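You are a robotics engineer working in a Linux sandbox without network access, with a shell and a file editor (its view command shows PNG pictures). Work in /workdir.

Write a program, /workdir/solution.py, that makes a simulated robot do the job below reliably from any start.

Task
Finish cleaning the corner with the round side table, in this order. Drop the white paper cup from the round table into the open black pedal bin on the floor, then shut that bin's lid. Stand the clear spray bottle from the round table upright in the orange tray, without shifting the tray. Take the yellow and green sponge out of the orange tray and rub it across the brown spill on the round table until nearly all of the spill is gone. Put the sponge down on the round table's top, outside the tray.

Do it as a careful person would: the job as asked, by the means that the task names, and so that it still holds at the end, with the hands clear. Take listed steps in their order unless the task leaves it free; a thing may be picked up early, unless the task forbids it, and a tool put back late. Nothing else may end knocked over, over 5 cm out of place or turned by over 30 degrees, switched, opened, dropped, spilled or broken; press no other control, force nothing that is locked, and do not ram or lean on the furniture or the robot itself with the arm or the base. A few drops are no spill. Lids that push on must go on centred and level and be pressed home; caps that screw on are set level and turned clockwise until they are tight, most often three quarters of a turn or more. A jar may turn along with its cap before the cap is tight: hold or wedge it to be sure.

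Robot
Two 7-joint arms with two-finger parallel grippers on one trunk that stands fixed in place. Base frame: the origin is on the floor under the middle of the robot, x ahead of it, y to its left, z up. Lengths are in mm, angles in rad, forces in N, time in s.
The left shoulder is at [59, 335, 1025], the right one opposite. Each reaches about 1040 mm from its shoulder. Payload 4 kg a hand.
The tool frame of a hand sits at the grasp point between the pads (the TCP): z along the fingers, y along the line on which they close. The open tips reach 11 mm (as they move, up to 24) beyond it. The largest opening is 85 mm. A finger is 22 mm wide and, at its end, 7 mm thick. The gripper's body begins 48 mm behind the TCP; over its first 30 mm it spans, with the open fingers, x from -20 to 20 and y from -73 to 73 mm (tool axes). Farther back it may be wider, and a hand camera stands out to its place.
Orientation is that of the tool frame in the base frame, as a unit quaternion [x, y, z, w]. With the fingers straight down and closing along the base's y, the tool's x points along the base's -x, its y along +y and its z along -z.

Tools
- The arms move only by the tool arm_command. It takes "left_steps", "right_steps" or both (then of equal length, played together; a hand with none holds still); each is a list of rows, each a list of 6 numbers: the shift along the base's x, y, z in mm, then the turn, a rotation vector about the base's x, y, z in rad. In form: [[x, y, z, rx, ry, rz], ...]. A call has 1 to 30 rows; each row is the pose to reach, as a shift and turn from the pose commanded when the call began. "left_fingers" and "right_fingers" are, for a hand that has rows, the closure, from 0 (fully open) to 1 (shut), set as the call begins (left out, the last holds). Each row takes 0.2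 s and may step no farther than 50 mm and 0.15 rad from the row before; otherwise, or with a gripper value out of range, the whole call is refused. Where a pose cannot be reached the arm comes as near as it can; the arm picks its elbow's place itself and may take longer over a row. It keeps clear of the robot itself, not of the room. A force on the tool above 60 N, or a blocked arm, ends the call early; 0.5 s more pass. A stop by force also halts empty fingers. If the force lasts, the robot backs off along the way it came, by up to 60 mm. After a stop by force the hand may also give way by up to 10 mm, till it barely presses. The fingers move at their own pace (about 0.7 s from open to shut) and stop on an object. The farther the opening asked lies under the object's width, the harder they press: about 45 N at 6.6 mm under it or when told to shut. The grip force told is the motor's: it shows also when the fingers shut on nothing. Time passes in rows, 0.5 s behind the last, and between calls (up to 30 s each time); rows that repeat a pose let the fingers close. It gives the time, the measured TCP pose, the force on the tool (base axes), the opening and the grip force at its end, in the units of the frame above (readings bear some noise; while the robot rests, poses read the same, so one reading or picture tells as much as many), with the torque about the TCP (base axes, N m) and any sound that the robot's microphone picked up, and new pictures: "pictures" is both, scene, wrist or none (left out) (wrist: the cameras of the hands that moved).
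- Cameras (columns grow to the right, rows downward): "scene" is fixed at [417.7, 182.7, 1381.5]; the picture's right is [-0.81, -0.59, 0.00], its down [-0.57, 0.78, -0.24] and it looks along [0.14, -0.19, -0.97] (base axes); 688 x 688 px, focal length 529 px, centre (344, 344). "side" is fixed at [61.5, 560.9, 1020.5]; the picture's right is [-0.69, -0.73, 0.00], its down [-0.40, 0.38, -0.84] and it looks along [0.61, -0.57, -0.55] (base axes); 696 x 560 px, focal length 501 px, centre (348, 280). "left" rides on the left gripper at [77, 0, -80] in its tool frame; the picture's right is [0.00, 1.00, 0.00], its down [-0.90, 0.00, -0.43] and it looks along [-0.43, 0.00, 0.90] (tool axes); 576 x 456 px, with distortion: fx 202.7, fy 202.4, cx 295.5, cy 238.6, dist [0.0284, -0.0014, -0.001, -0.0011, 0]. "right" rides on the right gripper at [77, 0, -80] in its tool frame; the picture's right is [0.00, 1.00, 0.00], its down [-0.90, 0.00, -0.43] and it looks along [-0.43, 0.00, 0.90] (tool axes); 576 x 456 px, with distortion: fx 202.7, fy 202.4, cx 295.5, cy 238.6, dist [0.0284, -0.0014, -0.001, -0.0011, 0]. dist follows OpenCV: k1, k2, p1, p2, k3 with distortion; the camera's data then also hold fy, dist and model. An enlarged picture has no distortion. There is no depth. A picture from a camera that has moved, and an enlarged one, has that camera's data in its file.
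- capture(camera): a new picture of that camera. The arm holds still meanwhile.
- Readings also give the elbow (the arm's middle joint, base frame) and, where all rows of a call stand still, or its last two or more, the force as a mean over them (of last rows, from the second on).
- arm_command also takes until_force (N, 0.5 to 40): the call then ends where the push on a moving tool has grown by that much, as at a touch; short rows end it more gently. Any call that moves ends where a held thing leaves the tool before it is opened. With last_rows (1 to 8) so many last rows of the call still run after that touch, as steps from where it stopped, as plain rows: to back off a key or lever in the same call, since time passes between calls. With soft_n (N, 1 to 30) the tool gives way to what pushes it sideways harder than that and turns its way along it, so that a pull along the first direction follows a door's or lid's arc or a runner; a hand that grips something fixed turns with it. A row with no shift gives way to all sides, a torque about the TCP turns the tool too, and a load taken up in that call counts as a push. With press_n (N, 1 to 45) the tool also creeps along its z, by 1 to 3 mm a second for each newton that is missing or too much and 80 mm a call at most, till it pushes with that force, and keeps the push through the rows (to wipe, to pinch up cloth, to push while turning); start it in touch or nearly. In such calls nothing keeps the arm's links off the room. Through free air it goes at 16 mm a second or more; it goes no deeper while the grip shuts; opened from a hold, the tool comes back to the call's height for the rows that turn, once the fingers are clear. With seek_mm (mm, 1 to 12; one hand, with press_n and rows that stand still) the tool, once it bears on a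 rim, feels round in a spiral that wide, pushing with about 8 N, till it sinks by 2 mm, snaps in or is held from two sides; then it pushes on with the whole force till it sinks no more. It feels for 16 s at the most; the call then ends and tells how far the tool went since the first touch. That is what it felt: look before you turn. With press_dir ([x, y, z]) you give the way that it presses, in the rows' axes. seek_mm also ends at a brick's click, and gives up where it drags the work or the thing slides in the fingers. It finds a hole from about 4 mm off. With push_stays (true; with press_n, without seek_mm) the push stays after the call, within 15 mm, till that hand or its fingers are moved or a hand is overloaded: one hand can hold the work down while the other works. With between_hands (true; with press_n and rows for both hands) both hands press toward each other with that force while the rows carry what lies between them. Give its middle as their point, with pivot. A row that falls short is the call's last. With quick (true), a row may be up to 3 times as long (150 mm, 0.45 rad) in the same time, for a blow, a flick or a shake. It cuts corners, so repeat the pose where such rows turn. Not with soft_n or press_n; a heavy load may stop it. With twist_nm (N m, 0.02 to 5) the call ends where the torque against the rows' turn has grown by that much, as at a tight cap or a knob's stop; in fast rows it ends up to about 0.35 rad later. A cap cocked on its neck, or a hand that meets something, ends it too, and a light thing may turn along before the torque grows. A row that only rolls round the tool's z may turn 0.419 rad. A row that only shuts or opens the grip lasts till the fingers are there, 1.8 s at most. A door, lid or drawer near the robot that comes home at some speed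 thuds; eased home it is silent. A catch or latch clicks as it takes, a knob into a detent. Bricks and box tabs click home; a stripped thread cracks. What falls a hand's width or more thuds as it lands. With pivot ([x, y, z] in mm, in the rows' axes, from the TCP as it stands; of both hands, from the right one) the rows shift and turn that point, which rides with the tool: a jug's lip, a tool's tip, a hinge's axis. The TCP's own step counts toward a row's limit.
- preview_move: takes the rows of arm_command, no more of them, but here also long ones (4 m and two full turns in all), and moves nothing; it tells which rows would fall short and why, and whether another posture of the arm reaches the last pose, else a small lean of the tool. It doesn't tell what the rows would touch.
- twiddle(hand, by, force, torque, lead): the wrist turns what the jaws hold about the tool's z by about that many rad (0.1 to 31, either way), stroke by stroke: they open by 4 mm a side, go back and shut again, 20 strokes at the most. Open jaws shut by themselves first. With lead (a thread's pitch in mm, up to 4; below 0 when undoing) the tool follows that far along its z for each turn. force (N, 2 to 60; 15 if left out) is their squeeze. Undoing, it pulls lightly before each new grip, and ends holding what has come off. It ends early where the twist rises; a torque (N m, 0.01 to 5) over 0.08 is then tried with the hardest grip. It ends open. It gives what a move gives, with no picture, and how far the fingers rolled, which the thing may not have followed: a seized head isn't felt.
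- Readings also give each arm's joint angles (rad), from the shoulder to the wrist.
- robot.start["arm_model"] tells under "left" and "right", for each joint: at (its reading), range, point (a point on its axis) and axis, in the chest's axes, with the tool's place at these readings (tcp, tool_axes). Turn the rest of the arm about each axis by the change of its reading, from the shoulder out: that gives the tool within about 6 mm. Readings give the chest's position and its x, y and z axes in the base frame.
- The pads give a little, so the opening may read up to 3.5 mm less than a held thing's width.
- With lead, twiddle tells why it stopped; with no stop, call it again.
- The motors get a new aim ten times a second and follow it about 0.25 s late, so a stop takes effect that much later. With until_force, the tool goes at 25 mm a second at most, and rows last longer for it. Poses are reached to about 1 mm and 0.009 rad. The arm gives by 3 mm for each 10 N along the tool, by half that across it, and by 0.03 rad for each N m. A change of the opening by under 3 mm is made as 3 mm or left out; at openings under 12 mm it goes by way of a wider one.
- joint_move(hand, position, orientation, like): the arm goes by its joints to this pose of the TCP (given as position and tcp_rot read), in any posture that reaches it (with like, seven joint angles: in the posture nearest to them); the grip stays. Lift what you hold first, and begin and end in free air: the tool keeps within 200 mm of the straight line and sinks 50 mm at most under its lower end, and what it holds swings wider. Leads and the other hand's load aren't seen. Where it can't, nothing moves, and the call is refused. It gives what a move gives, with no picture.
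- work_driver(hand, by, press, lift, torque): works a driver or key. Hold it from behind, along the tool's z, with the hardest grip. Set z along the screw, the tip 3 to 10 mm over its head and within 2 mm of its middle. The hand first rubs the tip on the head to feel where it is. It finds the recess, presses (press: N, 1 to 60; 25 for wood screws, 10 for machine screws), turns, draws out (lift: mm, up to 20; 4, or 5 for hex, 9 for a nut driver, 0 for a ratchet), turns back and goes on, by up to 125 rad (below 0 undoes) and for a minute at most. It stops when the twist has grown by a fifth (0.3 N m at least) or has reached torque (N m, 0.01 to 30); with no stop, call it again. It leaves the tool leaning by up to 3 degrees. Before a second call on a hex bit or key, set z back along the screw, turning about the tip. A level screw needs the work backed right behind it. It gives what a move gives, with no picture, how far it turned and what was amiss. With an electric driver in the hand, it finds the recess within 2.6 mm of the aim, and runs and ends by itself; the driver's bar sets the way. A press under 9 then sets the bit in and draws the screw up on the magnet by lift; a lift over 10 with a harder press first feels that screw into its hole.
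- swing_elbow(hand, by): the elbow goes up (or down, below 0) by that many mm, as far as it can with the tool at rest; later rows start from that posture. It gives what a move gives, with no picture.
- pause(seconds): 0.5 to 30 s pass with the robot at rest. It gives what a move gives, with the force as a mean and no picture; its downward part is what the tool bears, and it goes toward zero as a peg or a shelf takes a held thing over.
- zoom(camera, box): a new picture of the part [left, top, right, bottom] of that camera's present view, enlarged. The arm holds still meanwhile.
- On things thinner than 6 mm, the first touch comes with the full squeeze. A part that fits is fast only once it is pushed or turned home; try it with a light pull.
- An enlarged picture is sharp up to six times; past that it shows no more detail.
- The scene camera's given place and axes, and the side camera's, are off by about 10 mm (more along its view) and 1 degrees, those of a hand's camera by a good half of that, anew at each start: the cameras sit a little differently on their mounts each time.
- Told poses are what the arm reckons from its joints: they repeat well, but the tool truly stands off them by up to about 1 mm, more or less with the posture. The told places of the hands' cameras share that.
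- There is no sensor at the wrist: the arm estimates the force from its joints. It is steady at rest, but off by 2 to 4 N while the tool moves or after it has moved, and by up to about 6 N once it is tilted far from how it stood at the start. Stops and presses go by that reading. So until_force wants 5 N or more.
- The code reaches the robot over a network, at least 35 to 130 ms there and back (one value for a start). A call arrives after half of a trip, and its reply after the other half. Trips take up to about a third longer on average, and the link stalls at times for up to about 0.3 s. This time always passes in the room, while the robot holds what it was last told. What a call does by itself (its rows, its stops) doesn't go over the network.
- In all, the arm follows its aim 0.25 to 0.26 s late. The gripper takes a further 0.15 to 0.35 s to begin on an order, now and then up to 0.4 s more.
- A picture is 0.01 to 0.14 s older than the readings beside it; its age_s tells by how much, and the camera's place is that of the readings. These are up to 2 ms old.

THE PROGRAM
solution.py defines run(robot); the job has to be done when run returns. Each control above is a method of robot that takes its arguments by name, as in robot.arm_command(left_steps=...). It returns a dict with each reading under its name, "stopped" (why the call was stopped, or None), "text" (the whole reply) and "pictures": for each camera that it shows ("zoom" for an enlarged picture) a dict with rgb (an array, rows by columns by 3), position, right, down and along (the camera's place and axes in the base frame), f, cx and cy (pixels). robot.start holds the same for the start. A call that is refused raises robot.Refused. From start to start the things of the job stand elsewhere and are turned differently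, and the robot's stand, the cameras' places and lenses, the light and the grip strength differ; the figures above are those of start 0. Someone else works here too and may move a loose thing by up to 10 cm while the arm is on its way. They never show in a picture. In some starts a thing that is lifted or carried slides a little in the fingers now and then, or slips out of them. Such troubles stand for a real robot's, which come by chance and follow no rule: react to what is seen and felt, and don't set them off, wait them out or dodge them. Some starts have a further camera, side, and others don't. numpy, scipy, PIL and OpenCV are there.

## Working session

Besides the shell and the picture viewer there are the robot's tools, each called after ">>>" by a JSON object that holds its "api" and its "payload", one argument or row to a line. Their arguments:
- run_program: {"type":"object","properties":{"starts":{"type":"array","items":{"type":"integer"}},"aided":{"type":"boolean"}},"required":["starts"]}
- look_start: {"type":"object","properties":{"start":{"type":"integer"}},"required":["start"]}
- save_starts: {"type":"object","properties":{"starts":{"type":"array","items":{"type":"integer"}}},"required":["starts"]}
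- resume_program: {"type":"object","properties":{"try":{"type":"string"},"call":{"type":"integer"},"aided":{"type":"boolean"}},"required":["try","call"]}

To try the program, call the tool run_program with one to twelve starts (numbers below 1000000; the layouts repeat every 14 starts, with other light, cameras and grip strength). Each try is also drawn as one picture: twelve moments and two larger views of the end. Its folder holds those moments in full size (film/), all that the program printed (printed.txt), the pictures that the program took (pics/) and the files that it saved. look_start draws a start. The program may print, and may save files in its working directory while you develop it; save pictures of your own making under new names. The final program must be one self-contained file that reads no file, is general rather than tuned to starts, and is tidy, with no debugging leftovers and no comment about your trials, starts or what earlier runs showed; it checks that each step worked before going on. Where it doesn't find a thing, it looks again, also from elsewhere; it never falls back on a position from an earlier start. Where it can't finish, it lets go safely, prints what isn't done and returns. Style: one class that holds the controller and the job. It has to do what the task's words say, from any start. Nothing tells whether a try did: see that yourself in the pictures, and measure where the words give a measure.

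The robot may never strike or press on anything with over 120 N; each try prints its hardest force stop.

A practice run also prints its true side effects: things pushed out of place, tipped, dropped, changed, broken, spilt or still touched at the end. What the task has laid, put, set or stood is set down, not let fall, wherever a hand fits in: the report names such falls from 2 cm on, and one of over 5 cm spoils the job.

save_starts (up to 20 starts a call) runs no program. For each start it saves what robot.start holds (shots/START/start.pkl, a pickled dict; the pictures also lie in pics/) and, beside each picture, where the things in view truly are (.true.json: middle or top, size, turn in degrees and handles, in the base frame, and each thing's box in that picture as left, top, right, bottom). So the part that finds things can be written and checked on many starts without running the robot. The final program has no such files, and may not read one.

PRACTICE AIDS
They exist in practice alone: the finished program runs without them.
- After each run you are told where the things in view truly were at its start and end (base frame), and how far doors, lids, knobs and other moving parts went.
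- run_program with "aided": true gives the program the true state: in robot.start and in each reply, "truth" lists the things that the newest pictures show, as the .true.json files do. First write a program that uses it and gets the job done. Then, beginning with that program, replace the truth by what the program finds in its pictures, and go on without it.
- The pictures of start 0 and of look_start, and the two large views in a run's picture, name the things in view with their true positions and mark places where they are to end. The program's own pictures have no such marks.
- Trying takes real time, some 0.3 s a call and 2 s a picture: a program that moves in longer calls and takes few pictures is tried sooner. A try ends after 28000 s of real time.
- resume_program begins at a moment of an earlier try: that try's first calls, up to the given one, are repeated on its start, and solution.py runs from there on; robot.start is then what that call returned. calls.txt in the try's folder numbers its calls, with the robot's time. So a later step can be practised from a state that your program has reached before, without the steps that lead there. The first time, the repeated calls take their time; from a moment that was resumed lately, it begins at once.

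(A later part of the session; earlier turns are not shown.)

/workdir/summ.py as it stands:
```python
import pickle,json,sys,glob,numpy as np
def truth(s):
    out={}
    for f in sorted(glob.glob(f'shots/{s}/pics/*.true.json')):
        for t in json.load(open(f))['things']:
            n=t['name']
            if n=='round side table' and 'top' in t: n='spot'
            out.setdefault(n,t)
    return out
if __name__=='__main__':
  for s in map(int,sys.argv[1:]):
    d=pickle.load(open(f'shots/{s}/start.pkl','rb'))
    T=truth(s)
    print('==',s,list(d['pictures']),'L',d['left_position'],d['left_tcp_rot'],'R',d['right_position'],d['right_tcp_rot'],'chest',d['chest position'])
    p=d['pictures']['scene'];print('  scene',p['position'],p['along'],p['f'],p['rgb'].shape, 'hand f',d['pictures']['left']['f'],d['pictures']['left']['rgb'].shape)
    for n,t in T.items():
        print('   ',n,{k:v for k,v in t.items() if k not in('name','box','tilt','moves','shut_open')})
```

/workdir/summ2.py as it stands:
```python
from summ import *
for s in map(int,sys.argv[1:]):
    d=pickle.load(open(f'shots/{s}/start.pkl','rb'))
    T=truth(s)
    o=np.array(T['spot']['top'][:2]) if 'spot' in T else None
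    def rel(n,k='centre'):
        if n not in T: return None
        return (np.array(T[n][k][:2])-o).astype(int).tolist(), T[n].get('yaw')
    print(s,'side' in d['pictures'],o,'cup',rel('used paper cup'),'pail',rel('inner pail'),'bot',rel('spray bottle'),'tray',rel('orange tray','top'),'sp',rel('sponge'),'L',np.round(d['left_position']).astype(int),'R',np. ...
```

View /workdir/v/scenes6.png

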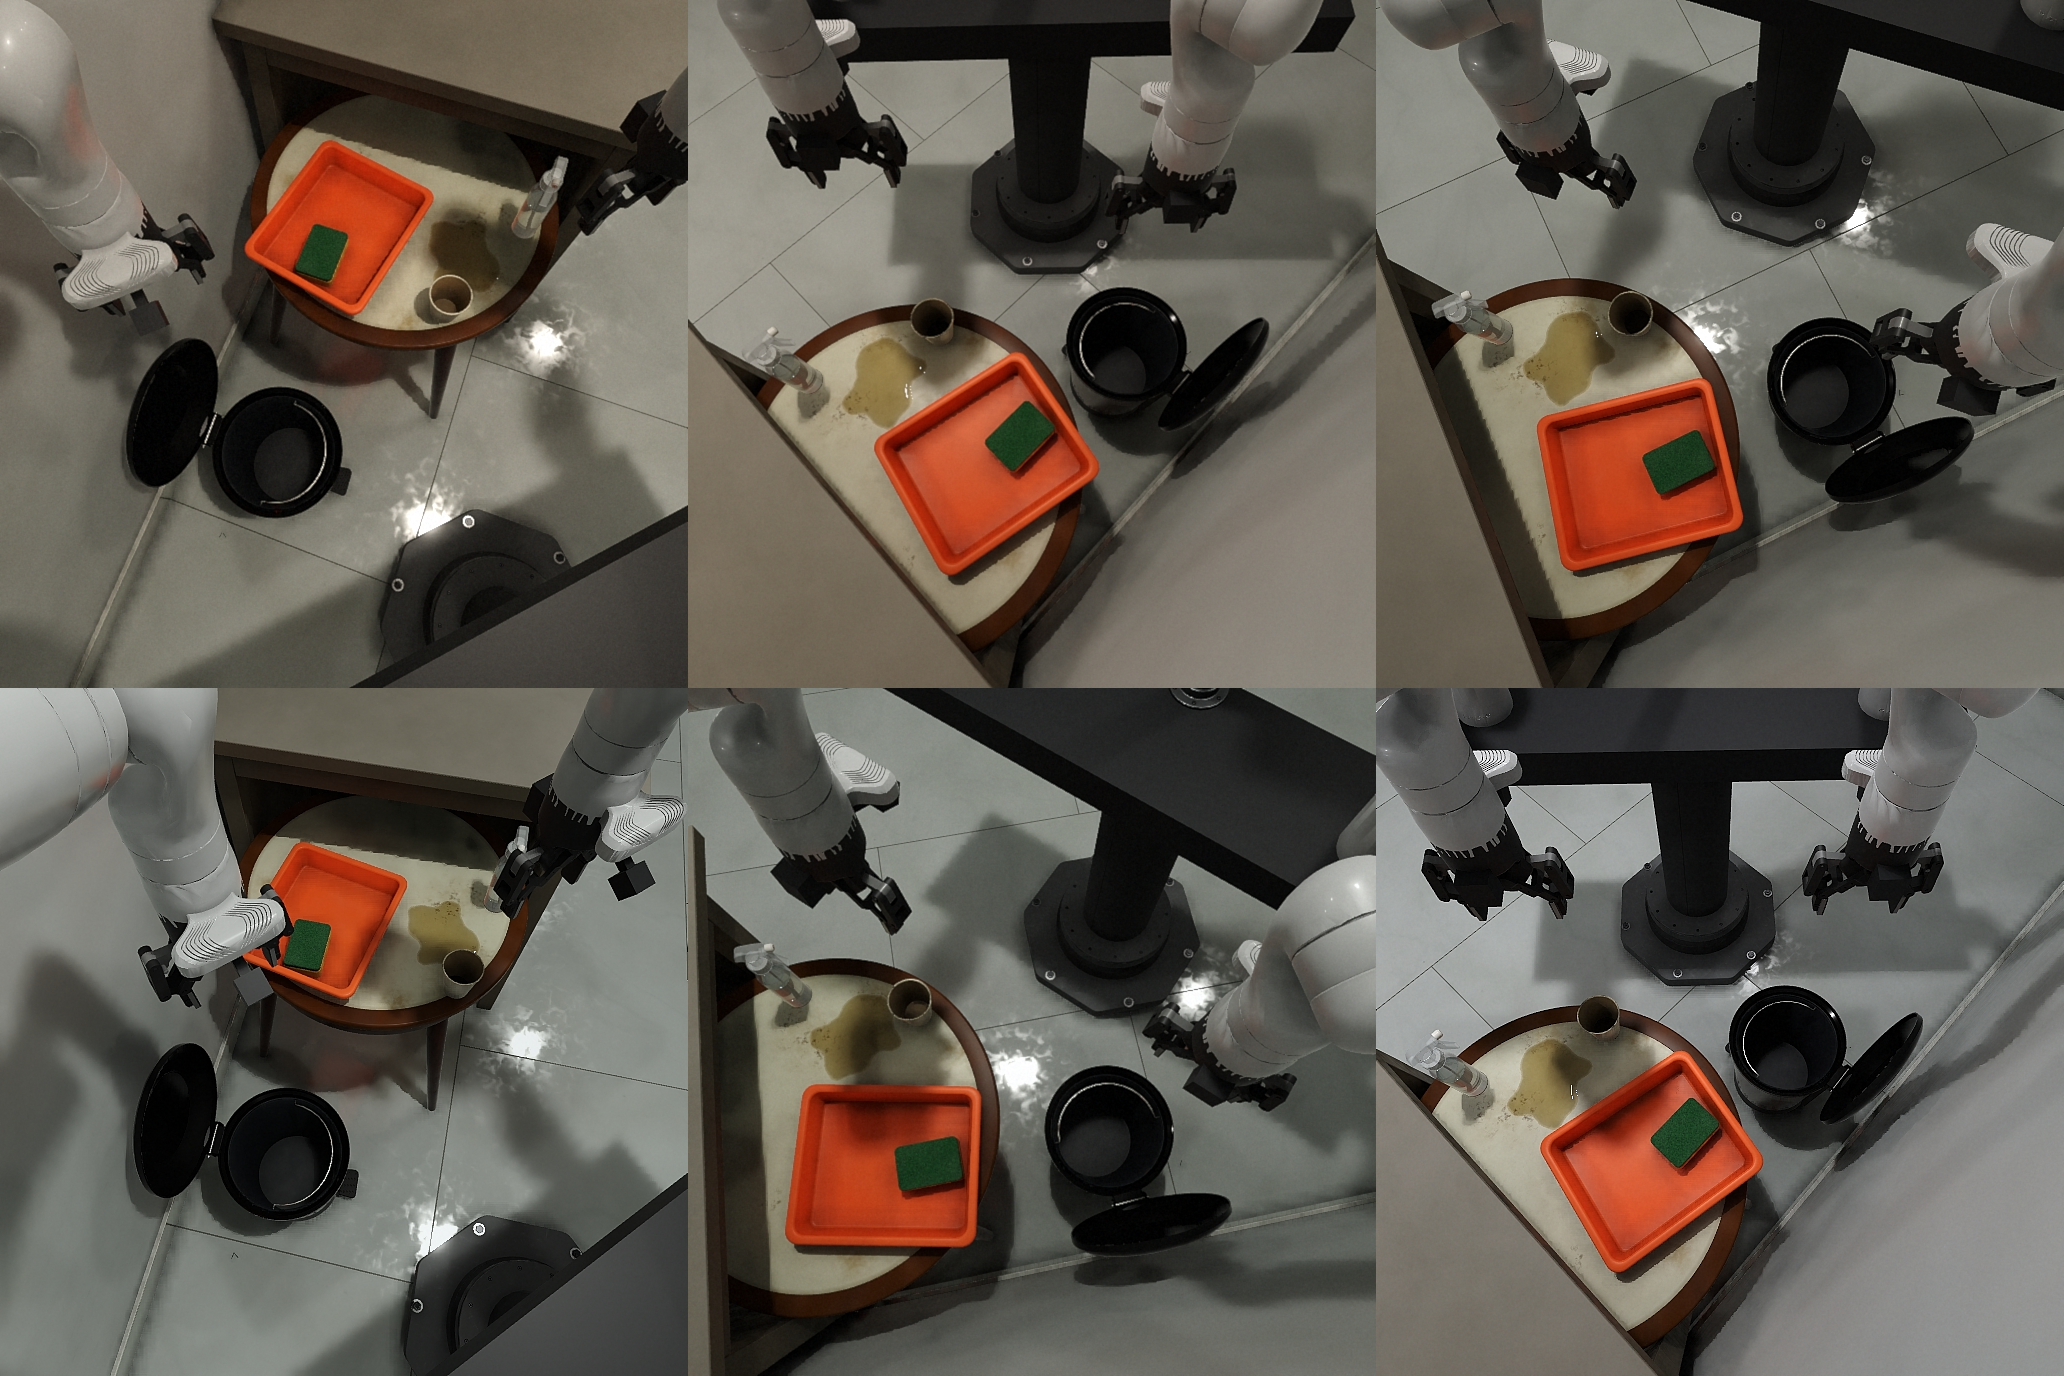

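```bash
cd /workdir; cat > solution.py <<'E'
import numpy as np
def proj(p,X):
    d=np.array(X,float)-p['position']; z=d@p['along']
    return p['cx']+p['f']*(d@p['right'])/z, p['cy']+p['f']*(d@p['down'])/z, z
def run(robot):
    T={t['name']:t for t in robot.start['truth']}
    print(robot.start['truth'])
    for cam in ('side','scene'):
        p=robot.start['pictures'][cam]
        for n,r,dz in (('spray bottle',120,25),('used paper cup',90,0),('sponge',90,0),('floor bin lid',220,-40)):
            u,v,z=proj(p,np.array(T[n]['centre'])+[0,0,dz]); h=r*p['f']/z
            try:
                o=robot.zoom(camera=cam,box=[int(u-h),int(v-h),int(u+h),int(v+h)])
                print(cam,n,o['text'],{k:(v if k!='rgb' else v.shape) for k,v in o['pictures']['zoom'].items()})
            except robot.Refused as e: print('ref',e)
    o=robot.preview_move(right_steps=[[300,150,-200,0,0,0]]); print(o)
    o=robot.zoom(camera='right',box=[150,150,450,400]); print(o['text'],{k:(v if k!='rgb' else v.shape) for k,v in o['pictures']['zoom'].items()})
E
```

```text
(no output)
```

>>> {"api": "run_program", "payload": {
  "starts": [0],
  "aided": true
}}

```text
start 0: the program ran to its end; ended at 1 s after 10 calls; force stops 0; side effects: none; picture: runs/002_start0/film.png
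truly, at the start (base frame, mm): used paper cup middle [580.0, -124.0, 556.0], turned -56.0 degrees; inner pail middle [536.0, 225.0, 173.0], turned -42.0 degrees; floor bin lid middle [653.0, 355.0, 427.0], turned to 98.0 degrees (shut 0.0, open 98.0); spray bottle middle [672.0, -332.0, 593.0], turned -45.0 degrees; orange tray top [800.0, -36.0, 524.0], turned -57.0 degrees; sponge middle [767.0, 14.0, 540.0]; round side table top [675.0, -220.0, 521.0], turned -45.0 degrees; spray head middle [666.0, -326.0, 618.0], turned -45.0 degrees; plastic tray middle [800.0, -36.0, 543.0], turned -57.0 degrees; round side table middle [813.0, -167.0, 261.0], turned -45.0 degrees
truly, at the end (base frame, mm): used paper cup middle [580.0, -124.0, 556.0], turned -56.0 degrees; inner pail middle [536.0, 225.0, 173.0], turned -42.0 degrees; floor bin lid middle [653.0, 355.0, 427.0], turned to 98.0 degrees (shut 0.0, open 98.0); spray bottle middle [672.0, -332.0, 593.0], turned -45.0 degrees; orange tray top [800.0, -36.0, 524.0], turned -57.0 degrees; sponge middle [767.0, 14.0, 540.0]; round side table top [675.0, -220.0, 521.0], turned -45.0 degrees; spray head middle [666.0, -326.0, 618.0], turned -45.0 degrees; plastic tray middle [800.0, -36.0, 543.0], turned -57.0 degrees; round side table middle [813.0, -167.0, 261.0], turned -45.0 degrees
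truly, parts that move: floor bin lid turns from 0 (shut) to 98 (open) degrees: 98 at the start, 98 to 98 on the way, 98 at the end; clear spray bottle trigger turns from 0 (shut) to 20 (open) degrees: -0 at the start, -0 to -0 on the way, -0 at the end
 843.8, 'age_s': 0.037, 'rgb': (688, 688, 3)}
scene floor bin lid 2.84 times; it has an f, cx and cy of its own {'position': array([ 417.7,  182.7, 1381.5]), 'right': array([-0.8082, -0.589 ,  0.    ]), 'down': array([-0.5716,  0.7844, -0.2407]), 'along': array([ 0.1418, -0.1946, -0.9706]), 'f': 1503.8, 'cx': 800.3, 'cy': -28.4, 'age_s': 0.028, 'rgb': (688, 688, 3)}
{'stopped': None, 'text': 'right hand would fall short: row 1 (row 1: joint 4 at its end (1 is at the shoulder); short by 99.0 mm and 0.0 rad; no clear posture reaches the last pose from here)', 'right hand would fall short': 'row 1 (row 1: joint 4 at its end (1 is at the shoulder); short by 99.0 mm and 0.0 rad; no clear posture reaches the last pose from here)', 'truth': [{'name': 'used paper cup', 'centre': [580.0, -124.0, 556.0], 'size': [65.0, 62.0, 70.0], 'yaw': -56.0, 'tilt': 0, 'foot_top_z': [521.0, 591.0]}, {'name': 'inner pail', 'centre': [536.0, 225.0, 173.0], 'size': [222.0, 216.0, 248.0], 'yaw': -42.0, 'tilt': 0, 'foot_top_z': [49.0, 297.0]}, {'name': 'floor bin lid', 'centre': [653.0, 355.0, 427.0], 'handles': [[657.0, 360.0, 578.0]], 'moves': 'turns', 'axis': [-0.74, 0.67, 0.0], 'pivot': [629.0, 328.0, 312.0], 'now': 98.0, 'shut_open': [0.0, 98.0]}, {'name': 'spray bottle', 'centre': [672.0, -332.0, 593.0], 'size': [43.0, 43.0, 145.0], 'yaw': -45.0, 'tilt': 0, 'foot_top_z': [521.0, 666.0]}, {'name': 'orange tray', 'top': [800.0, -36.0, 524.0], 'size': [226.0, 184.0], 'yaw': -57.0}, {'name': 'sponge', 'centre': [767.0, 14.0, 540.0], 'corners': [[820.0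, 4.0, 527.0], [756.0, 67.0, 527.0], [714.0, 25.0, 527.0], [777.0, -38.0, 553.0]], 'top_z': 556.0}, {'name': 'round side table', 'top': [675.0, -220.0, 521.0], 'size': [180.0, 120.0], 'yaw': -45.0}, {'name': 'spray head', 'centre': [666.0, -326.0, 618.0], 'size': [57.0, 30.0, 177.0], 'yaw': -45.0, 'tilt': 0, 'foot_top_z': [529.0, 706.0]}, {'name': 'plastic tray', 'centre': [800.0, -36.0, 543.0], 'size': [270.0, 228.0, 45.0], 'yaw': -57.0, 'tilt': 0, 'foot_top_z': [521.0, 566.0]}, {'name': 'round side table', 'centre': [813.0, -167.0, 261.0], 'size': [558.0, 558.0, 521.0], 'yaw': -45.0, 'tilt': 0, 'foot_top_z': [0.0, 521.0]}], 'pictures': {}}
1.84 times; it has an f, cx and cy of its own {'position': array([ 438.7, -172.4,  846.1]), 'right': array([-0.0013,  1.    , -0.0023]), 'down': array([0.9024, 0.0021, 0.4308]), 'along': array([ 0.4308, -0.0014, -0.9024]), 'f': 372.2, 'cx': 279.3, 'cy': 161.7, 'age_s': 0.017, 'rgb': (454, 576, 3)}
```

```bash
cd /workdir; ls runs/002_start0 runs/002_start0/*/; cat runs/002_start0/calls.txt | head; cat > mont.py <<'E'
import sys
from PIL import Image, ImageDraw
def mont(out,files,cols=3,size=560,gamma=1.0):
    ims=[Image.open(f).convert('RGB') for f in files]
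    for i,im in enumerate(ims):
        s=size/im.width; ims[i]=im.resize((size,int(im.height*s)),Image.LANCZOS)
        if gamma!=1: ims[i]=ims[i].point(lambda x:int(255*(x/255)**gamma))
    h=max(i.height for i in ims); rows=(len(ims)+cols-1)//cols
    W=Image.new('RGB',(size*min(cols,len(ims)),h*rows))
    for i,im in enumerate(ims):
        ImageDraw.Draw(im).text((3,3),'/'.join(files[i].split('/')[-3:])[-40:],fill=(255,255,0))
        W.paste(im,(size*(i%cols),h*(i//cols)))
    W.save(out)
if __name__=='__main__':
    mont(sys.argv[1],sys.argv[5:],int(sys.argv[2]),int(sys.argv[3]),float(sys.argv[4]))
E
python3 mont.py v/a.png 4 480 0.7 $(ls runs/002_start0/pics/*zoom*.png | head -8)
```

```text
runs/002_start0:
calls.txt
film
film.png
pics
printed.txt
solution.py

runs/002_start0/film/:
00_0s.png
01_0s.png
02_0s.png
03_0s.png
04_0s.png
05_0s.png
06_1s.png
07_1s.png
08_1s.png
09_1s.png
10_1s.png
11_1s.png

runs/002_start0/pics/:
000_left.json
000_left.png
000_right.json
000_right.png
000_scene.json
000_scene.png
000_side.json
000_side.png
001_zoom.json
001_zoom.png
002_zoom.json
002_zoom.png
003_zoom.json
003_zoom.png
004_zoom.json
004_zoom.png
005_zoom.json
005_zoom.png
006_zoom.json
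006_zoom.png
007_zoom.json
007_zoom.png
008_zoom.json
008_zoom.png
010_zoom.json
010_zoom.png
1 0.1 s zoom
2 0.1 s zoom
3 0.2 s zoom
4 0.3 s zoom
5 0.4 s zoom
6 0.5 s zoom
7 0.6 s zoom
8 0.6 s zoom
9 0.7 s preview_move
10 0.8 s zoom
```

View /workdir/v/a.png

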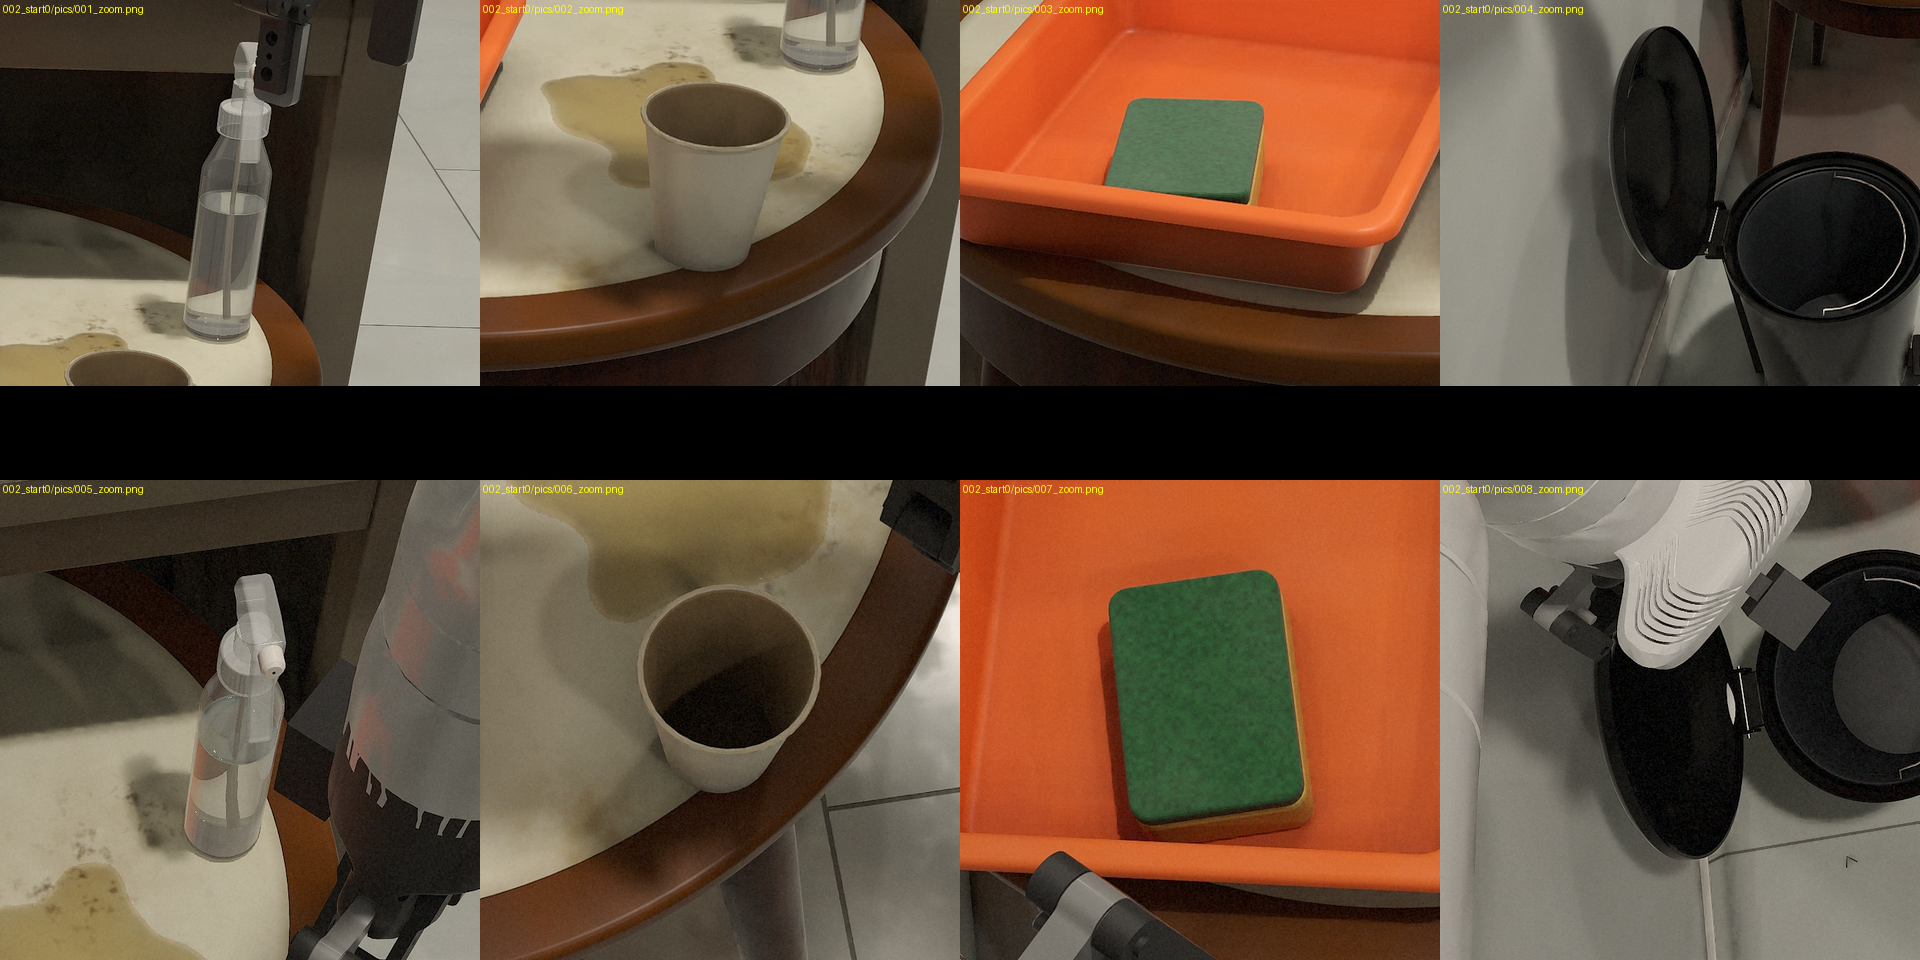

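```bash
cd /workdir; cat > geo.py <<'E'
import numpy as np, pickle, json, cv2
from PIL import Image
def load(s): return pickle.load(open(f'shots/{s}/start.pkl','rb'))
def loadpic(f):
    p=json.load(open(f.replace('.png','.json')))
    for k in ('position','right','down','along','dist'):
        if k in p: p[k]=np.array(p[k],float)
    p['rgb']=np.array(Image.open(f).convert('RGB')); return p
def proj(p,X):
    d=np.asarray(X,float)-p['position']; z=d@p['along']; x=d@p['right']/z; y=d@p['down']/z
    if 'dist' in p:
        k1,k2,p1,p2,k3=p['dist']; r2=x*x+y*y; k=1+k1*r2+k2*r2**2+k3*r2**3
        x,y=x*k+2*p1*x*y+p2*(r2+2*x*x), y*k+p1*(r2+2*y*y)+2*p2*x*y
    return np.stack([p['cx']+p['f']*x,p['cy']+p.get('fy',p['f'])*y],-1)
def ray(p,uv):
    uv=np.asarray(uv,float); x=(uv[...,0]-p['cx'])/p['f']; y=(uv[...,1]-p['cy'])/p.get('fy',p['f'])
    if 'dist' in p:
        k1,k2,p1,p2,k3=p['dist']; x0,y0=x,y
        for _ in range(8):
            r2=x*x+y*y; k=1+k1*r2+k2*r2**2+k3*r2**3
            x,y=(x0-2*p1*x*y-p2*(r2+2*x*x))/k,(y0-p1*(r2+2*y*y)-2*p2*x*y)/k
    d=x[...,None]*p['right']+y[...,None]*p['down']+p['along']
    return d/np.linalg.norm(d,axis=-1,keepdims=True)
def onz(p,uv,z):
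    d=ray(p,uv); return p['position']+d*((z-p['position'][2])/d[...,2])[...,None]
def tri(obs):
    A=np.zeros((3,3));b=np.zeros(3)
    for o,d in obs:
        M=np.eye(3)-np.outer(d,d);A+=M;b+=M@o
    X=np.linalg.solve(A,b)
    return X,[float(np.linalg.norm(np.cross(X-o,d))) for o,d in obs]
E
python3 mont.py v/a.png 3 640 0.6 shots/{1,2,3,5,6,12}/pics/000_side.png
```

```text
(no output)
```

View /workdir/v/a.png

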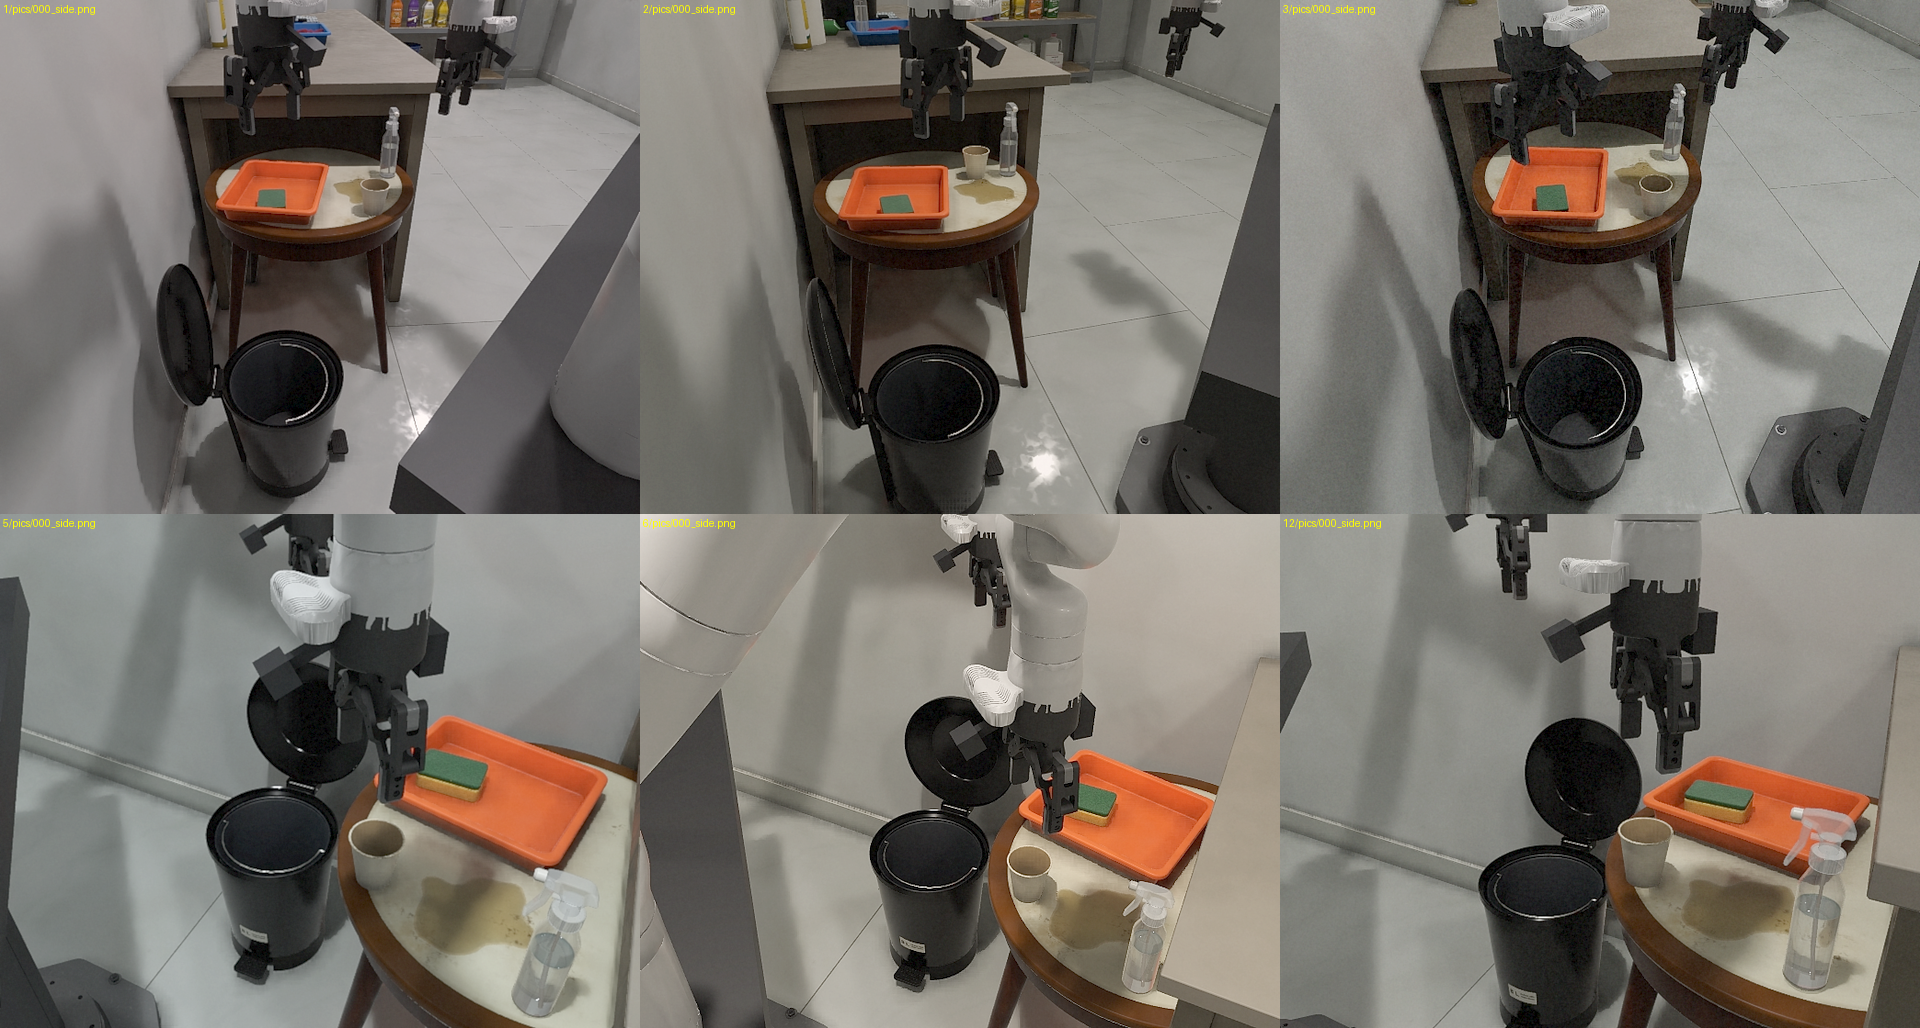

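```bash
cd /workdir; cat > t1.py <<'E'
from geo import *
from summ import truth
u=np.array([1,-1,0])/2**.5; v=np.array([1,1,0])/2**.5
def room(s,X):
    o=np.array(truth(s)['spot']['top'])+[138,53,0]; o[2]=0
    d=X-o; return np.round([d@u,d@v,d[2]])
P=load(0)['pictures']
X,e=tri([(P['scene']['position'],ray(P['scene'],(20,92))),(P['side']['position'],ray(P['side'],(195,86)))]);print(X,e,room(0,X))
z=X[2]
for z in (750,760,780):
  print(z,'side right corner',room(0,onz(P['side'],(535,99),z)),'edge scene',room(0,onz(P['scene'],(20,92),z)),room(0,onz(P['scene'],(470,37),z)))
  Q=load(1)['pictures']; print('   s1',room(1,onz(Q['scene'],(0,307),z)),room(1,onz(Q['scene'],(240,687),z)))
  Q=load(3)['pictures']; print('   s3',room(3,onz(Q['scene'],(0,432),z)),room(3,onz(Q['scene'],(450,687),z)))
print('wall base',room(0,onz(P['scene'],(199,550),0)),room(0,onz(P['scene'],(208,687),0)),room(0,onz(P['scene'],(199,550),100)),room(0,onz(P['scene'],(208,687),100)))
Q=load(1)['pictures']
for z in (0,80,100): print(z,room(1,onz(Q['scene'],(687,305),z)),room(1,onz(Q['scene'],(420,520),z)))
for n,t in truth(0).items():
    for k in ('centre','top','pivot'):
        if k in t: print(n,k,room(0,np.array(t[k])))
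print('handle',room(0,np.array([657,360,578.])))
print('shoulders',room(0,np.array([60,330,1025.])),room(0,np.array([60,-330,1025.])))
E
python3 t1.py
```

```text
[1056.901306     44.1328652   785.90907977] [7.961466369728945, 7.961466369728982] [ 23. 322. 786.]
750 side right corner [  96. -390.  750.] edge scene [ 56. 334. 750.] [  49. -306.  750.]
   s1 [  49. -253.  750.] [ 26. 277. 750.]
   s3 [  49. -230.  750.] [ 53. 306. 750.]
760 side right corner [  54. -377.  760.] edge scene [ 47. 328. 760.] [  40. -301.  760.]
   s1 [  46. -246.  760.] [ 22. 275. 760.]
   s3 [  47. -224.  760.] [ 51. 303. 760.]
780 side right corner [ -31. -349.  780.] edge scene [ 28. 316. 780.] [  21. -293.  780.]
   s1 [  38. -232.  780.] [ 16. 272. 780.]
   s3 [  44. -211.  780.] [ 48. 298. 780.]
wall base [-648.  347.    0.] [-949.  353.    0.] [-639.  319.  100.] [-918.  325.  100.]
0 [-1241.   319.     0.] [-292.  343.    0.]
80 [-1179.   311.    80.] [-285.  333.   80.]
100 [-1163.   309.   100.] [-283.  331.  100.]
used paper cup centre [-195. -134.  556.]
inner pail centre [-473.   81.  173.]
floor bin lid centre [-482.  256.  427.]
floor bin lid pivot [-480.  220.  312.]
spray bottle centre [  17. -216.  593.]
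orange tray top [-102.   83.  524.]
sponge centre [-161.   95.  540.]
spot top [ -60. -135.  521.]
spray head centre [   8. -216.  618.]
plastic tray centre [-102.   83.  543.]
round side table centre [  0.   0. 261.]
handle [-483.  262.  578.]
shoulders [-884. -181. 1025.] [-417. -648. 1025.]
```

>>> {"api": "save_starts", "payload": {
  "starts": [20,21,22,23,24,25,26,27,28,29,30,31,32,33,34,35,36,37,38,39]
}}

```text
shots/20: start.pkl, pics/000_scene.true.json, pics/000_right.true.json, pics/000_left.true.json, pics/000_side.true.json
shots/21: start.pkl, pics/000_scene.true.json, pics/000_right.true.json, pics/000_left.true.json, pics/000_side.true.json
shots/22: start.pkl, pics/000_scene.true.json, pics/000_right.true.json, pics/000_left.true.json, pics/000_side.true.json
shots/23: start.pkl, pics/000_scene.true.json, pics/000_right.true.json, pics/000_left.true.json, pics/000_side.true.json
shots/24: start.pkl, pics/000_scene.true.json, pics/000_right.true.json, pics/000_left.true.json, pics/000_side.true.json
shots/25: start.pkl, pics/000_scene.true.json, pics/000_right.true.json, pics/000_left.true.json, pics/000_side.true.json
shots/26: start.pkl, pics/000_scene.true.json, pics/000_right.true.json, pics/000_left.true.json, pics/000_side.true.json
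shots/27: start.pkl, pics/000_scene.true.json, pics/000_right.true.json, pics/000_left.true.json, pics/000_side.true.json
shots/28: start.pkl, pics/000_scene.true.json, pics/000_right.true.json, pics/000_left.true.json, pics/000_side.true.json
shots/29: start.pkl, pics/000_scene.true.json, pics/000_right.true.json, pics/000_left.true.json, pics/000_side.true.json
shots/30: start.pkl, pics/000_scene.true.json, pics/000_right.true.json, pics/000_left.true.json, pics/000_side.true.json
shots/31: start.pkl, pics/000_scene.true.json, pics/000_right.true.json, pics/000_left.true.json, pics/000_side.true.json
shots/32: start.pkl, pics/000_scene.true.json, pics/000_right.true.json, pics/000_left.true.json, pics/000_side.true.json
shots/33: start.pkl, pics/000_scene.true.json, pics/000_right.true.json, pics/000_left.true.json, pics/000_side.true.json
shots/34: start.pkl, pics/000_scene.true.json, pics/000_right.true.json, pics/000_left.true.json, pics/000_side.true.json
shots/35: start.pkl, pics/000_scene.true.json, pics/000_right.true.json, pics/000_left.true.json, pics/000_side.true.json
shots/36: start.pkl, pics/000_scene.true.json, pics/000_right.true.json, pics/000_left.true.json, pics/000_side.true.json
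shots/37: start.pkl, pics/000_scene.true.json, pics/000_right.true.json, pics/000_left.true.json, pics/000_side.true.json
shots/38: start.pkl, pics/000_scene.true.json, pics/000_right.true.json, pics/000_left.true.json, pics/000_side.true.json
shots/39: start.pkl, pics/000_scene.true.json, pics/000_right.true.json, pics/000_left.true.json, pics/000_side.true.json
```

```bash
cd /workdir; python3 summ2.py $(seq 20 39) | cut -c1-75,150-; python3 -c "
from geo import *
for s in range(40):
    d=load(s); print(s,[ (k,p['rgb'].shape[:2],round(p['f'])) for k,p in d['pictures'].items() if k in('scene','side')], np.round(d['pictures']['side']['position']) if 'side' in d['pictures'] else None, np.round(d['left_joint angles'],1),np.round(d['right_joint angles'],1)) if s%3==0 else 0
"
```

```text
20 True [ 639. -185.] cup ([-80, 90], 17.0) pail ([-138, 445], -42.0) bot (7 748] R [ 491 -235  749] cam [ 788   77 1378] 202.7 (688, 688) 1024.8
21 True [ 675. -291.] cup ([-86, 98], 142.0) pail ([-139, 445], -42.0) bot 33 856] R [ 488 -240  793] cam [ 376  138 1376] 202.7 (688, 688) 1024.8
22 True [ 710. -185.] cup ([-91, 95], -32.0) pail ([-139, 445], -42.0) bot 12 856] R [ 494 -227  809] cam [ 733  140 1401] 202.7 (688, 688) 1024.9
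23 True [ 675. -220.] cup ([-104, 55], 141.0) pail ([-139, 445], -42.0) bot233 792] R [ 501 -211  752] cam [ 698  192 1392] 202.7 (688, 688) 1024.8
24 True [ 639. -185.] cup ([-89, 70], -143.0) pail ([-138, 445], -42.0) bot293 806] R [ 512 -185  795] cam [ 392  257 1383] 202.7 (688, 688) 1024.7
25 True [ 639. -256.] cup ([-92, 101], 61.0) pail ([-138, 446], -42.0) bot 27 856] R [ 486 -244  763] cam [ 251  220 1333] 202.7 (688, 688) 1024.8
26 True [ 675. -291.] cup ([-89, 102], 71.0) pail ([-139, 445], -42.0) bot 78 852] R [ 621 -305  844] cam [ 382   78 1386] 202.7 (688, 688) 1024.8
27 True [ 710. -185.] cup ([-92, 124], -130.0) pail ([-139, 445], -42.0) bo 295 824] R [ 596 -194  852] cam [ 924   41 1356] 202.7 (688, 688) 1024.8
28 True [ 675. -220.] cup ([-95, 96], -56.0) pail ([-139, 445], -42.0) bot 92 856] R [ 521 -277  794] cam [ 797   82 1379] 202.7 (688, 688) 1024.6
29 True [ 675. -220.] cup ([-89, 78], -16.0) pail ([-139, 445], -42.0) bot 30 751] R [ 485 -246  789] cam [ 661   77 1404] 202.7 (688, 688) 1024.8
30 True [ 710. -185.] cup ([62, -58], -127.0) pail ([-139, 445], -42.0) bot326 856] R [ 526 -267  764] cam [ 646  133 1414] 202.7 (688, 688) 1024.6
31 True [ 710. -185.] cup ([-85, 107], -8.0) pail ([-139, 445], -42.0) bot 20 856] R [ 507 -197  805] cam [ 633  133 1410] 202.7 (688, 688) 1024.7
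32 True [ 745. -221.] cup ([-92, 125], -41.0) pail ([-138, 446], -42.0) bot331 856] R [ 496 -223  784] cam [ 701   87 1406] 202.7 (688, 688) 1024.7
33 True [ 639. -256.] cup ([-92, 101], -146.0) pail ([-138, 446], -42.0) bo 127 766] R [ 575 -226  814] cam [ 851  -27 1352] 202.7 (688, 688) 1024.6
34 True [ 639. -185.] cup ([-80, 90], 17.0) pail ([-138, 445], -42.0) bot (9 778] R [ 523 -147  752] cam [ 667   85 1404] 202.7 (688, 688) 1024.9
35 True [ 675. -291.] cup ([-86, 98], 142.0) pail ([-139, 445], -42.0) bot 39 826] R [ 564 -378  787] cam [ 769  -40 1392] 202.7 (688, 688) 1024.9
36 True [ 710. -185.] cup ([-91, 95], -32.0) pail ([-139, 445], -42.0) bot 77 797] R [ 510 -188  780] cam [ 732  232 1389] 202.7 (688, 688) 1024.9
37 True [ 675. -220.] cup ([-104, 55], 141.0) pail ([-139, 445], -42.0) bot195 856] R [ 486 -242  802] cam [ 826   92 1376] 202.7 (688, 688) 1025.0
38 True [ 639. -185.] cup ([-89, 71], -143.0) pail ([-138, 445], -42.0) bot206 764] R [ 493 -230  820] cam [ 697  146 1398] 202.7 (688, 688) 1024.7
39 True [ 639. -256.] cup ([-92, 101], 61.0) pail ([-138, 446], -42.0) bot 25 816] R [ 624 -310  831] cam [ 842   -2 1356] 202.7 (688, 688) 1024.6
0 [('scene', (688, 688), 529), ('side', (560, 696), 501)] [  62.  561. 1020.] [-0.1  0.8 -0.7  1.4  0.5  1.1  2.5] [ 0.   0.8 -0.5  1.7  0.5  0.7  2.4]
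3 [('scene', (688, 688), 553), ('side', (560, 696), 492)] [ 246.  625. 1113.] [-0.2  1.  -0.7  1.3  0.7  1.1  2.5] [-0.   0.9 -0.6  1.5  0.6  0.9  2.4]
6 [('scene', (688, 688), 544), ('side', (560, 696), 769)] [ 210. -788. 1362.] [-0.3  1.  -0.8  1.3  0.7  1.1  2.6] [-0.2  0.7 -0.7  1.8  0.6  0.9  2.4]
9 [('scene', (688, 688), 547), ('side', (560, 696), 769)] [ 147. -882. 1268.] [-0.1  0.9 -0.7  1.3  0.6  1.1  2.5] [-0.   0.7 -0.6  1.7  0.5  0.9  2.4]
12 [('scene', (688, 688), 562), ('side', (560, 696), 638)] [ 330. -768.  944.] [-0.1  0.7 -0.6  1.7  0.5  0.9  2.4] [-0.3  0.9 -0.6  1.7  0.8  0.8  2.4]
15 [('scene', (688, 688), 531), ('side', (560, 696), 457)] [  69.  531. 1061.] [-0.2  1.  -0.7  1.3  0.7  1.1  2.5] [-0.1  0.8 -0.5  1.9  0.6  0.6  2.4]
18 [('scene', (688, 688), 554), ('side', (560, 696), 616)] [ 365. -634. 1032.] [-0.3  0.7 -0.7  1.8  0.6  0.9  2.4] [-0.3  0.9 -0.8  1.3  0.7  1.2  2.6]
21 [('scene', (688, 688), 548), ('side', (560, 696), 499)] [ 623. -593. 1204.] [ 0.   0.9 -0.6  1.3  0.5  1.1  2.4] [-0.2  0.7 -0.6  1.9  0.6  0.7  2.4]
24 [('scene', (688, 688), 554), ('side', (560, 696), 522)] [ 701. -456. 1234.] [-0.3  1.  -0.8  1.3  0.7  1.1  2.6] [-0.   0.8 -0.5  1.7  0.5  0.8  2.4]
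27 [('scene', (688, 688), 533), ('side', (560, 696), 610)] [ 272. -615.  990.] [ 0.5  1.   1.   1.3 -0.9  1.3 -2.6] [-0.1  0.9 -0.7  1.4  0.6  1.1  2.5]
30 [('scene', (688, 688), 486), ('side', (560, 696), 636)] [ -84.  789. 1250.] [ 0.5  0.9  0.9  1.4 -0.7  1.2 -2.6] [-0.3  0.9 -0.6  1.8  0.7  0.8  2.4]
33 [('scene', (688, 688), 530), ('side', (560, 696), 769)] [ 810. -685. 1510.] [ 0.2  0.9 -0.4  1.6  0.4  0.8  2.4] [-0.2  0.9 -0.8  1.5  0.7  1.   2.4]
36 [('scene', (688, 688), 544), ('side', (560, 696), 490)] [ 49. 607. 954.] [-0.3  0.7 -0.6  1.9  0.6  0.7  2.5] [-0.   0.8 -0.5  1.7  0.5  0.7  2.4]
39 [('scene', (688, 688), 506), ('side', (560, 696), 594)] [ 411. -667. 1084.] [-0.2  0.7 -0.6  1.8  0.5  0.8  2.4] [ 0.5  1.   1.1  1.4 -0.9  1.3 -2.6]
```

```bash
cd /workdir
cat > solution.py <<'E'
import numpy as np
from scipy.spatial.transform import Rotation as Rot
def proj(p,X):
    d=np.array(X,float)-p['position']; z=d@p['along']
    return p['cx']+p['f']*(d@p['right'])/z, p['cy']+p['f']*(d@p['down'])/z, z
def tool(az,tilt,flip=False):
    R=Rot.from_euler('z',az,degrees=True)*Rot.from_euler('y',-tilt,degrees=True)*Rot.from_quat([0,1,0,0])
    return R*Rot.from_euler('z',180,degrees=True) if flip else R
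class C:
    def __init__(s,r): s.r=r; s.o=r.start
    def move(s,h,p,R,**k):
        p0=np.array(s.o[h+'_position']); R0=Rot.from_quat(s.o[h+'_tcp_rot'])
        d=np.array(p)-p0; w=(R*R0.inv()).as_rotvec()
        n=int(max(np.linalg.norm(d)/40,np.linalg.norm(w)/.13))+1
        s.o=s.r.arm_command(**{h+'_steps':[(np.r_[d,w]*(i+1)/n).tolist() for i in range(n)]},**k)
        print(h,s.o['clock'],s.o['stopped'],s.o[h+'_position'],s.o[h+'_joint angles'],s.o[h+'_elbow'],s.o[h+'_wrist_force'])
    def zoom(s,cam,X,r):
        p=s.r.start['pictures'][cam]; u,v,z=proj(p,X); h=r*p['f']/z
        s.r.zoom(camera=cam,box=[max(0,int(u-h)),max(0,int(v-h)),int(u+h),int(v+h)])
def run(robot):
    c=C(robot)
    p=robot.start['pictures']['scene']
    c.move('left',[400,400,800],tool(0,0))
    X=np.array([560,-50,800.])
    R=tool(45,90)*Rot.from_euler('z',90,degrees=True)
    c.move('right',X,tool(45,85))
    c.zoom('scene',X-100*R.as_matrix()[:,2],170); c.zoom('side',X-100*R.as_matrix()[:,2],170)
    c.move('right',X,R)
    print(c.o['text'])
    c.zoom('scene',X-100*R.as_matrix()[:,2],170); c.zoom('side',X-100*R.as_matrix()[:,2],170)
    c.move('right',X,tool(45,90),right_fingers=1)
    c.zoom('scene',X-100*R.as_matrix()[:,2],170)
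    robot.capture(camera='right')
    for f in (.75,.5,.4,.3,.2,.1,0):
        o=robot.arm_command(right_steps=[[0]*6],right_fingers=f); print(f,o['right_grip_width'],o['clock'])
E
```

```text
(no output)
```

>>> {"api": "run_program", "payload": {
  "starts": [0]
}}

```text
start 0: the program ran to its end; ended at 21 s after 17 calls; force stops 0; side effects: none; picture: runs/004_start0/film.png
truly, at the start (base frame, mm): used paper cup middle [580.0, -124.0, 556.0], turned -56.0 degrees; inner pail middle [536.0, 225.0, 173.0], turned -42.0 degrees; floor bin lid middle [653.0, 355.0, 427.0], turned to 98.0 degrees (shut 0.0, open 98.0); spray bottle middle [672.0, -332.0, 593.0], turned -45.0 degrees; orange tray top [800.0, -36.0, 524.0], turned -57.0 degrees; sponge middle [767.0, 14.0, 540.0]; round side table top [675.0, -220.0, 521.0], turned -45.0 degrees; spray head middle [666.0, -326.0, 618.0], turned -45.0 degrees; plastic tray middle [800.0, -36.0, 543.0], turned -57.0 degrees; round side table middle [813.0, -167.0, 261.0], turned -45.0 degrees
truly, at the end (base frame, mm): used paper cup middle [580.0, -124.0, 556.0], turned -56.0 degrees; inner pail middle [536.0, 225.0, 173.0], turned -42.0 degrees; floor bin lid middle [653.0, 355.0, 427.0], turned to 98.0 degrees (shut 0.0, open 98.0); spray bottle middle [672.0, -332.0, 593.0], turned -45.0 degrees; orange tray top [800.0, -36.0, 524.0], turned -57.0 degrees; sponge middle [767.0, 14.0, 540.0]; round side table top [675.0, -220.0, 521.0], turned -45.0 degrees; clear spray bottle trigger middle [653.0, -313.0, 672.0], turned to -0.0 degrees (shut 0.0, open 20.0); spray head middle [666.0, -326.0, 618.0], turned -45.0 degrees; plastic tray middle [800.0, -36.0, 543.0], turned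 -57.0 degrees; round side table middle [813.0, -167.0, 261.0], turned -45.0 degrees
truly, parts that move: floor bin lid turns from 0 (shut) to 98 (open) degrees: 98 at the start, 98 to 98 on the way, 98 at the end; clear spray bottle trigger turns from 0 (shut) to 20 (open) degrees: -0 at the start, -0 to -0 on the way, -0 at the end
left 2.1 None [399.7, 399.9, 800.5] [-0.675, 0.62, -0.651, 2.15, 0.689, 0.585, 2.662] [243.9, 486.0, 1369.9] [0.6, -0.2, -0.5]
right 6.0 None [559.8, -50.3, 799.8] [0.609, 1.428, 0.452, 2.201, 0.293, -2.053, 2.84] [405.0, -96.1, 1082.0] [1.2, 2.7, 2.8]
right 9.3 None [560.0, -50.1, 799.4] [0.017, 1.449, -0.211, 2.135, 0.737, -1.754, 2.016] [476.9, -328.2, 1077.9] [2.2, 1.5, 3.3]
clock: 9.3
left_position: [399.8, 399.7, 800.4]
left_tcp_rot: [0.0, 1.0, 0.0, 0.001]
left_wrist_force: [0.7, 0.0, -0.9]
left_torque: [0.07, 0.02, -0.16]
left_grip_width: 85.2
left_grasp_force: 0.2
left_joint angles: [-0.675, 0.62, -0.651, 2.149, 0.689, 0.586, 2.662]
left_elbow: [244.0, 486.0, 1368.9]
right_position: [560.0, -50.1, 799.4]
right_tcp_rot: [0.272, 0.654, 0.652, 0.27]
right_wrist_force: [2.2, 1.5, 3.3]
right_torque: [-0.07, 0.36, 0.11]
right_grip_width: 85.2
right_grasp_force: 0.0
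right_joint angles: [0.017, 1.449, -0.211, 2.135, 0.737, -1.754, 2.016]
right_elbow: [476.9, -328.2, 1077.9]
right joints allow a turn about the tool's z of: [6.283, -1.396]
chest position: [-0.1, 0.0, 1024.9]
chest axes: [[1.0, 0.0, 0.0], [0.0, 1.0, 0.0], [0.0, 0.0, 1.0]]
right 12.6 None [561.5, -48.8, 800.7] [0.424, 1.429, 0.232, 2.147, 0.438, -2.047, 3.063] [442.0, -164.0, 1081.9] [1.8, 2.0, 2.7]
0.75 20.7 14.4
0.5 42.8 15.5
0.4 50.8 16.7
0.3 60.0 17.9
0.2 68.0 19.0
0.1 76.8 20.2
0 84.8 21.4
```

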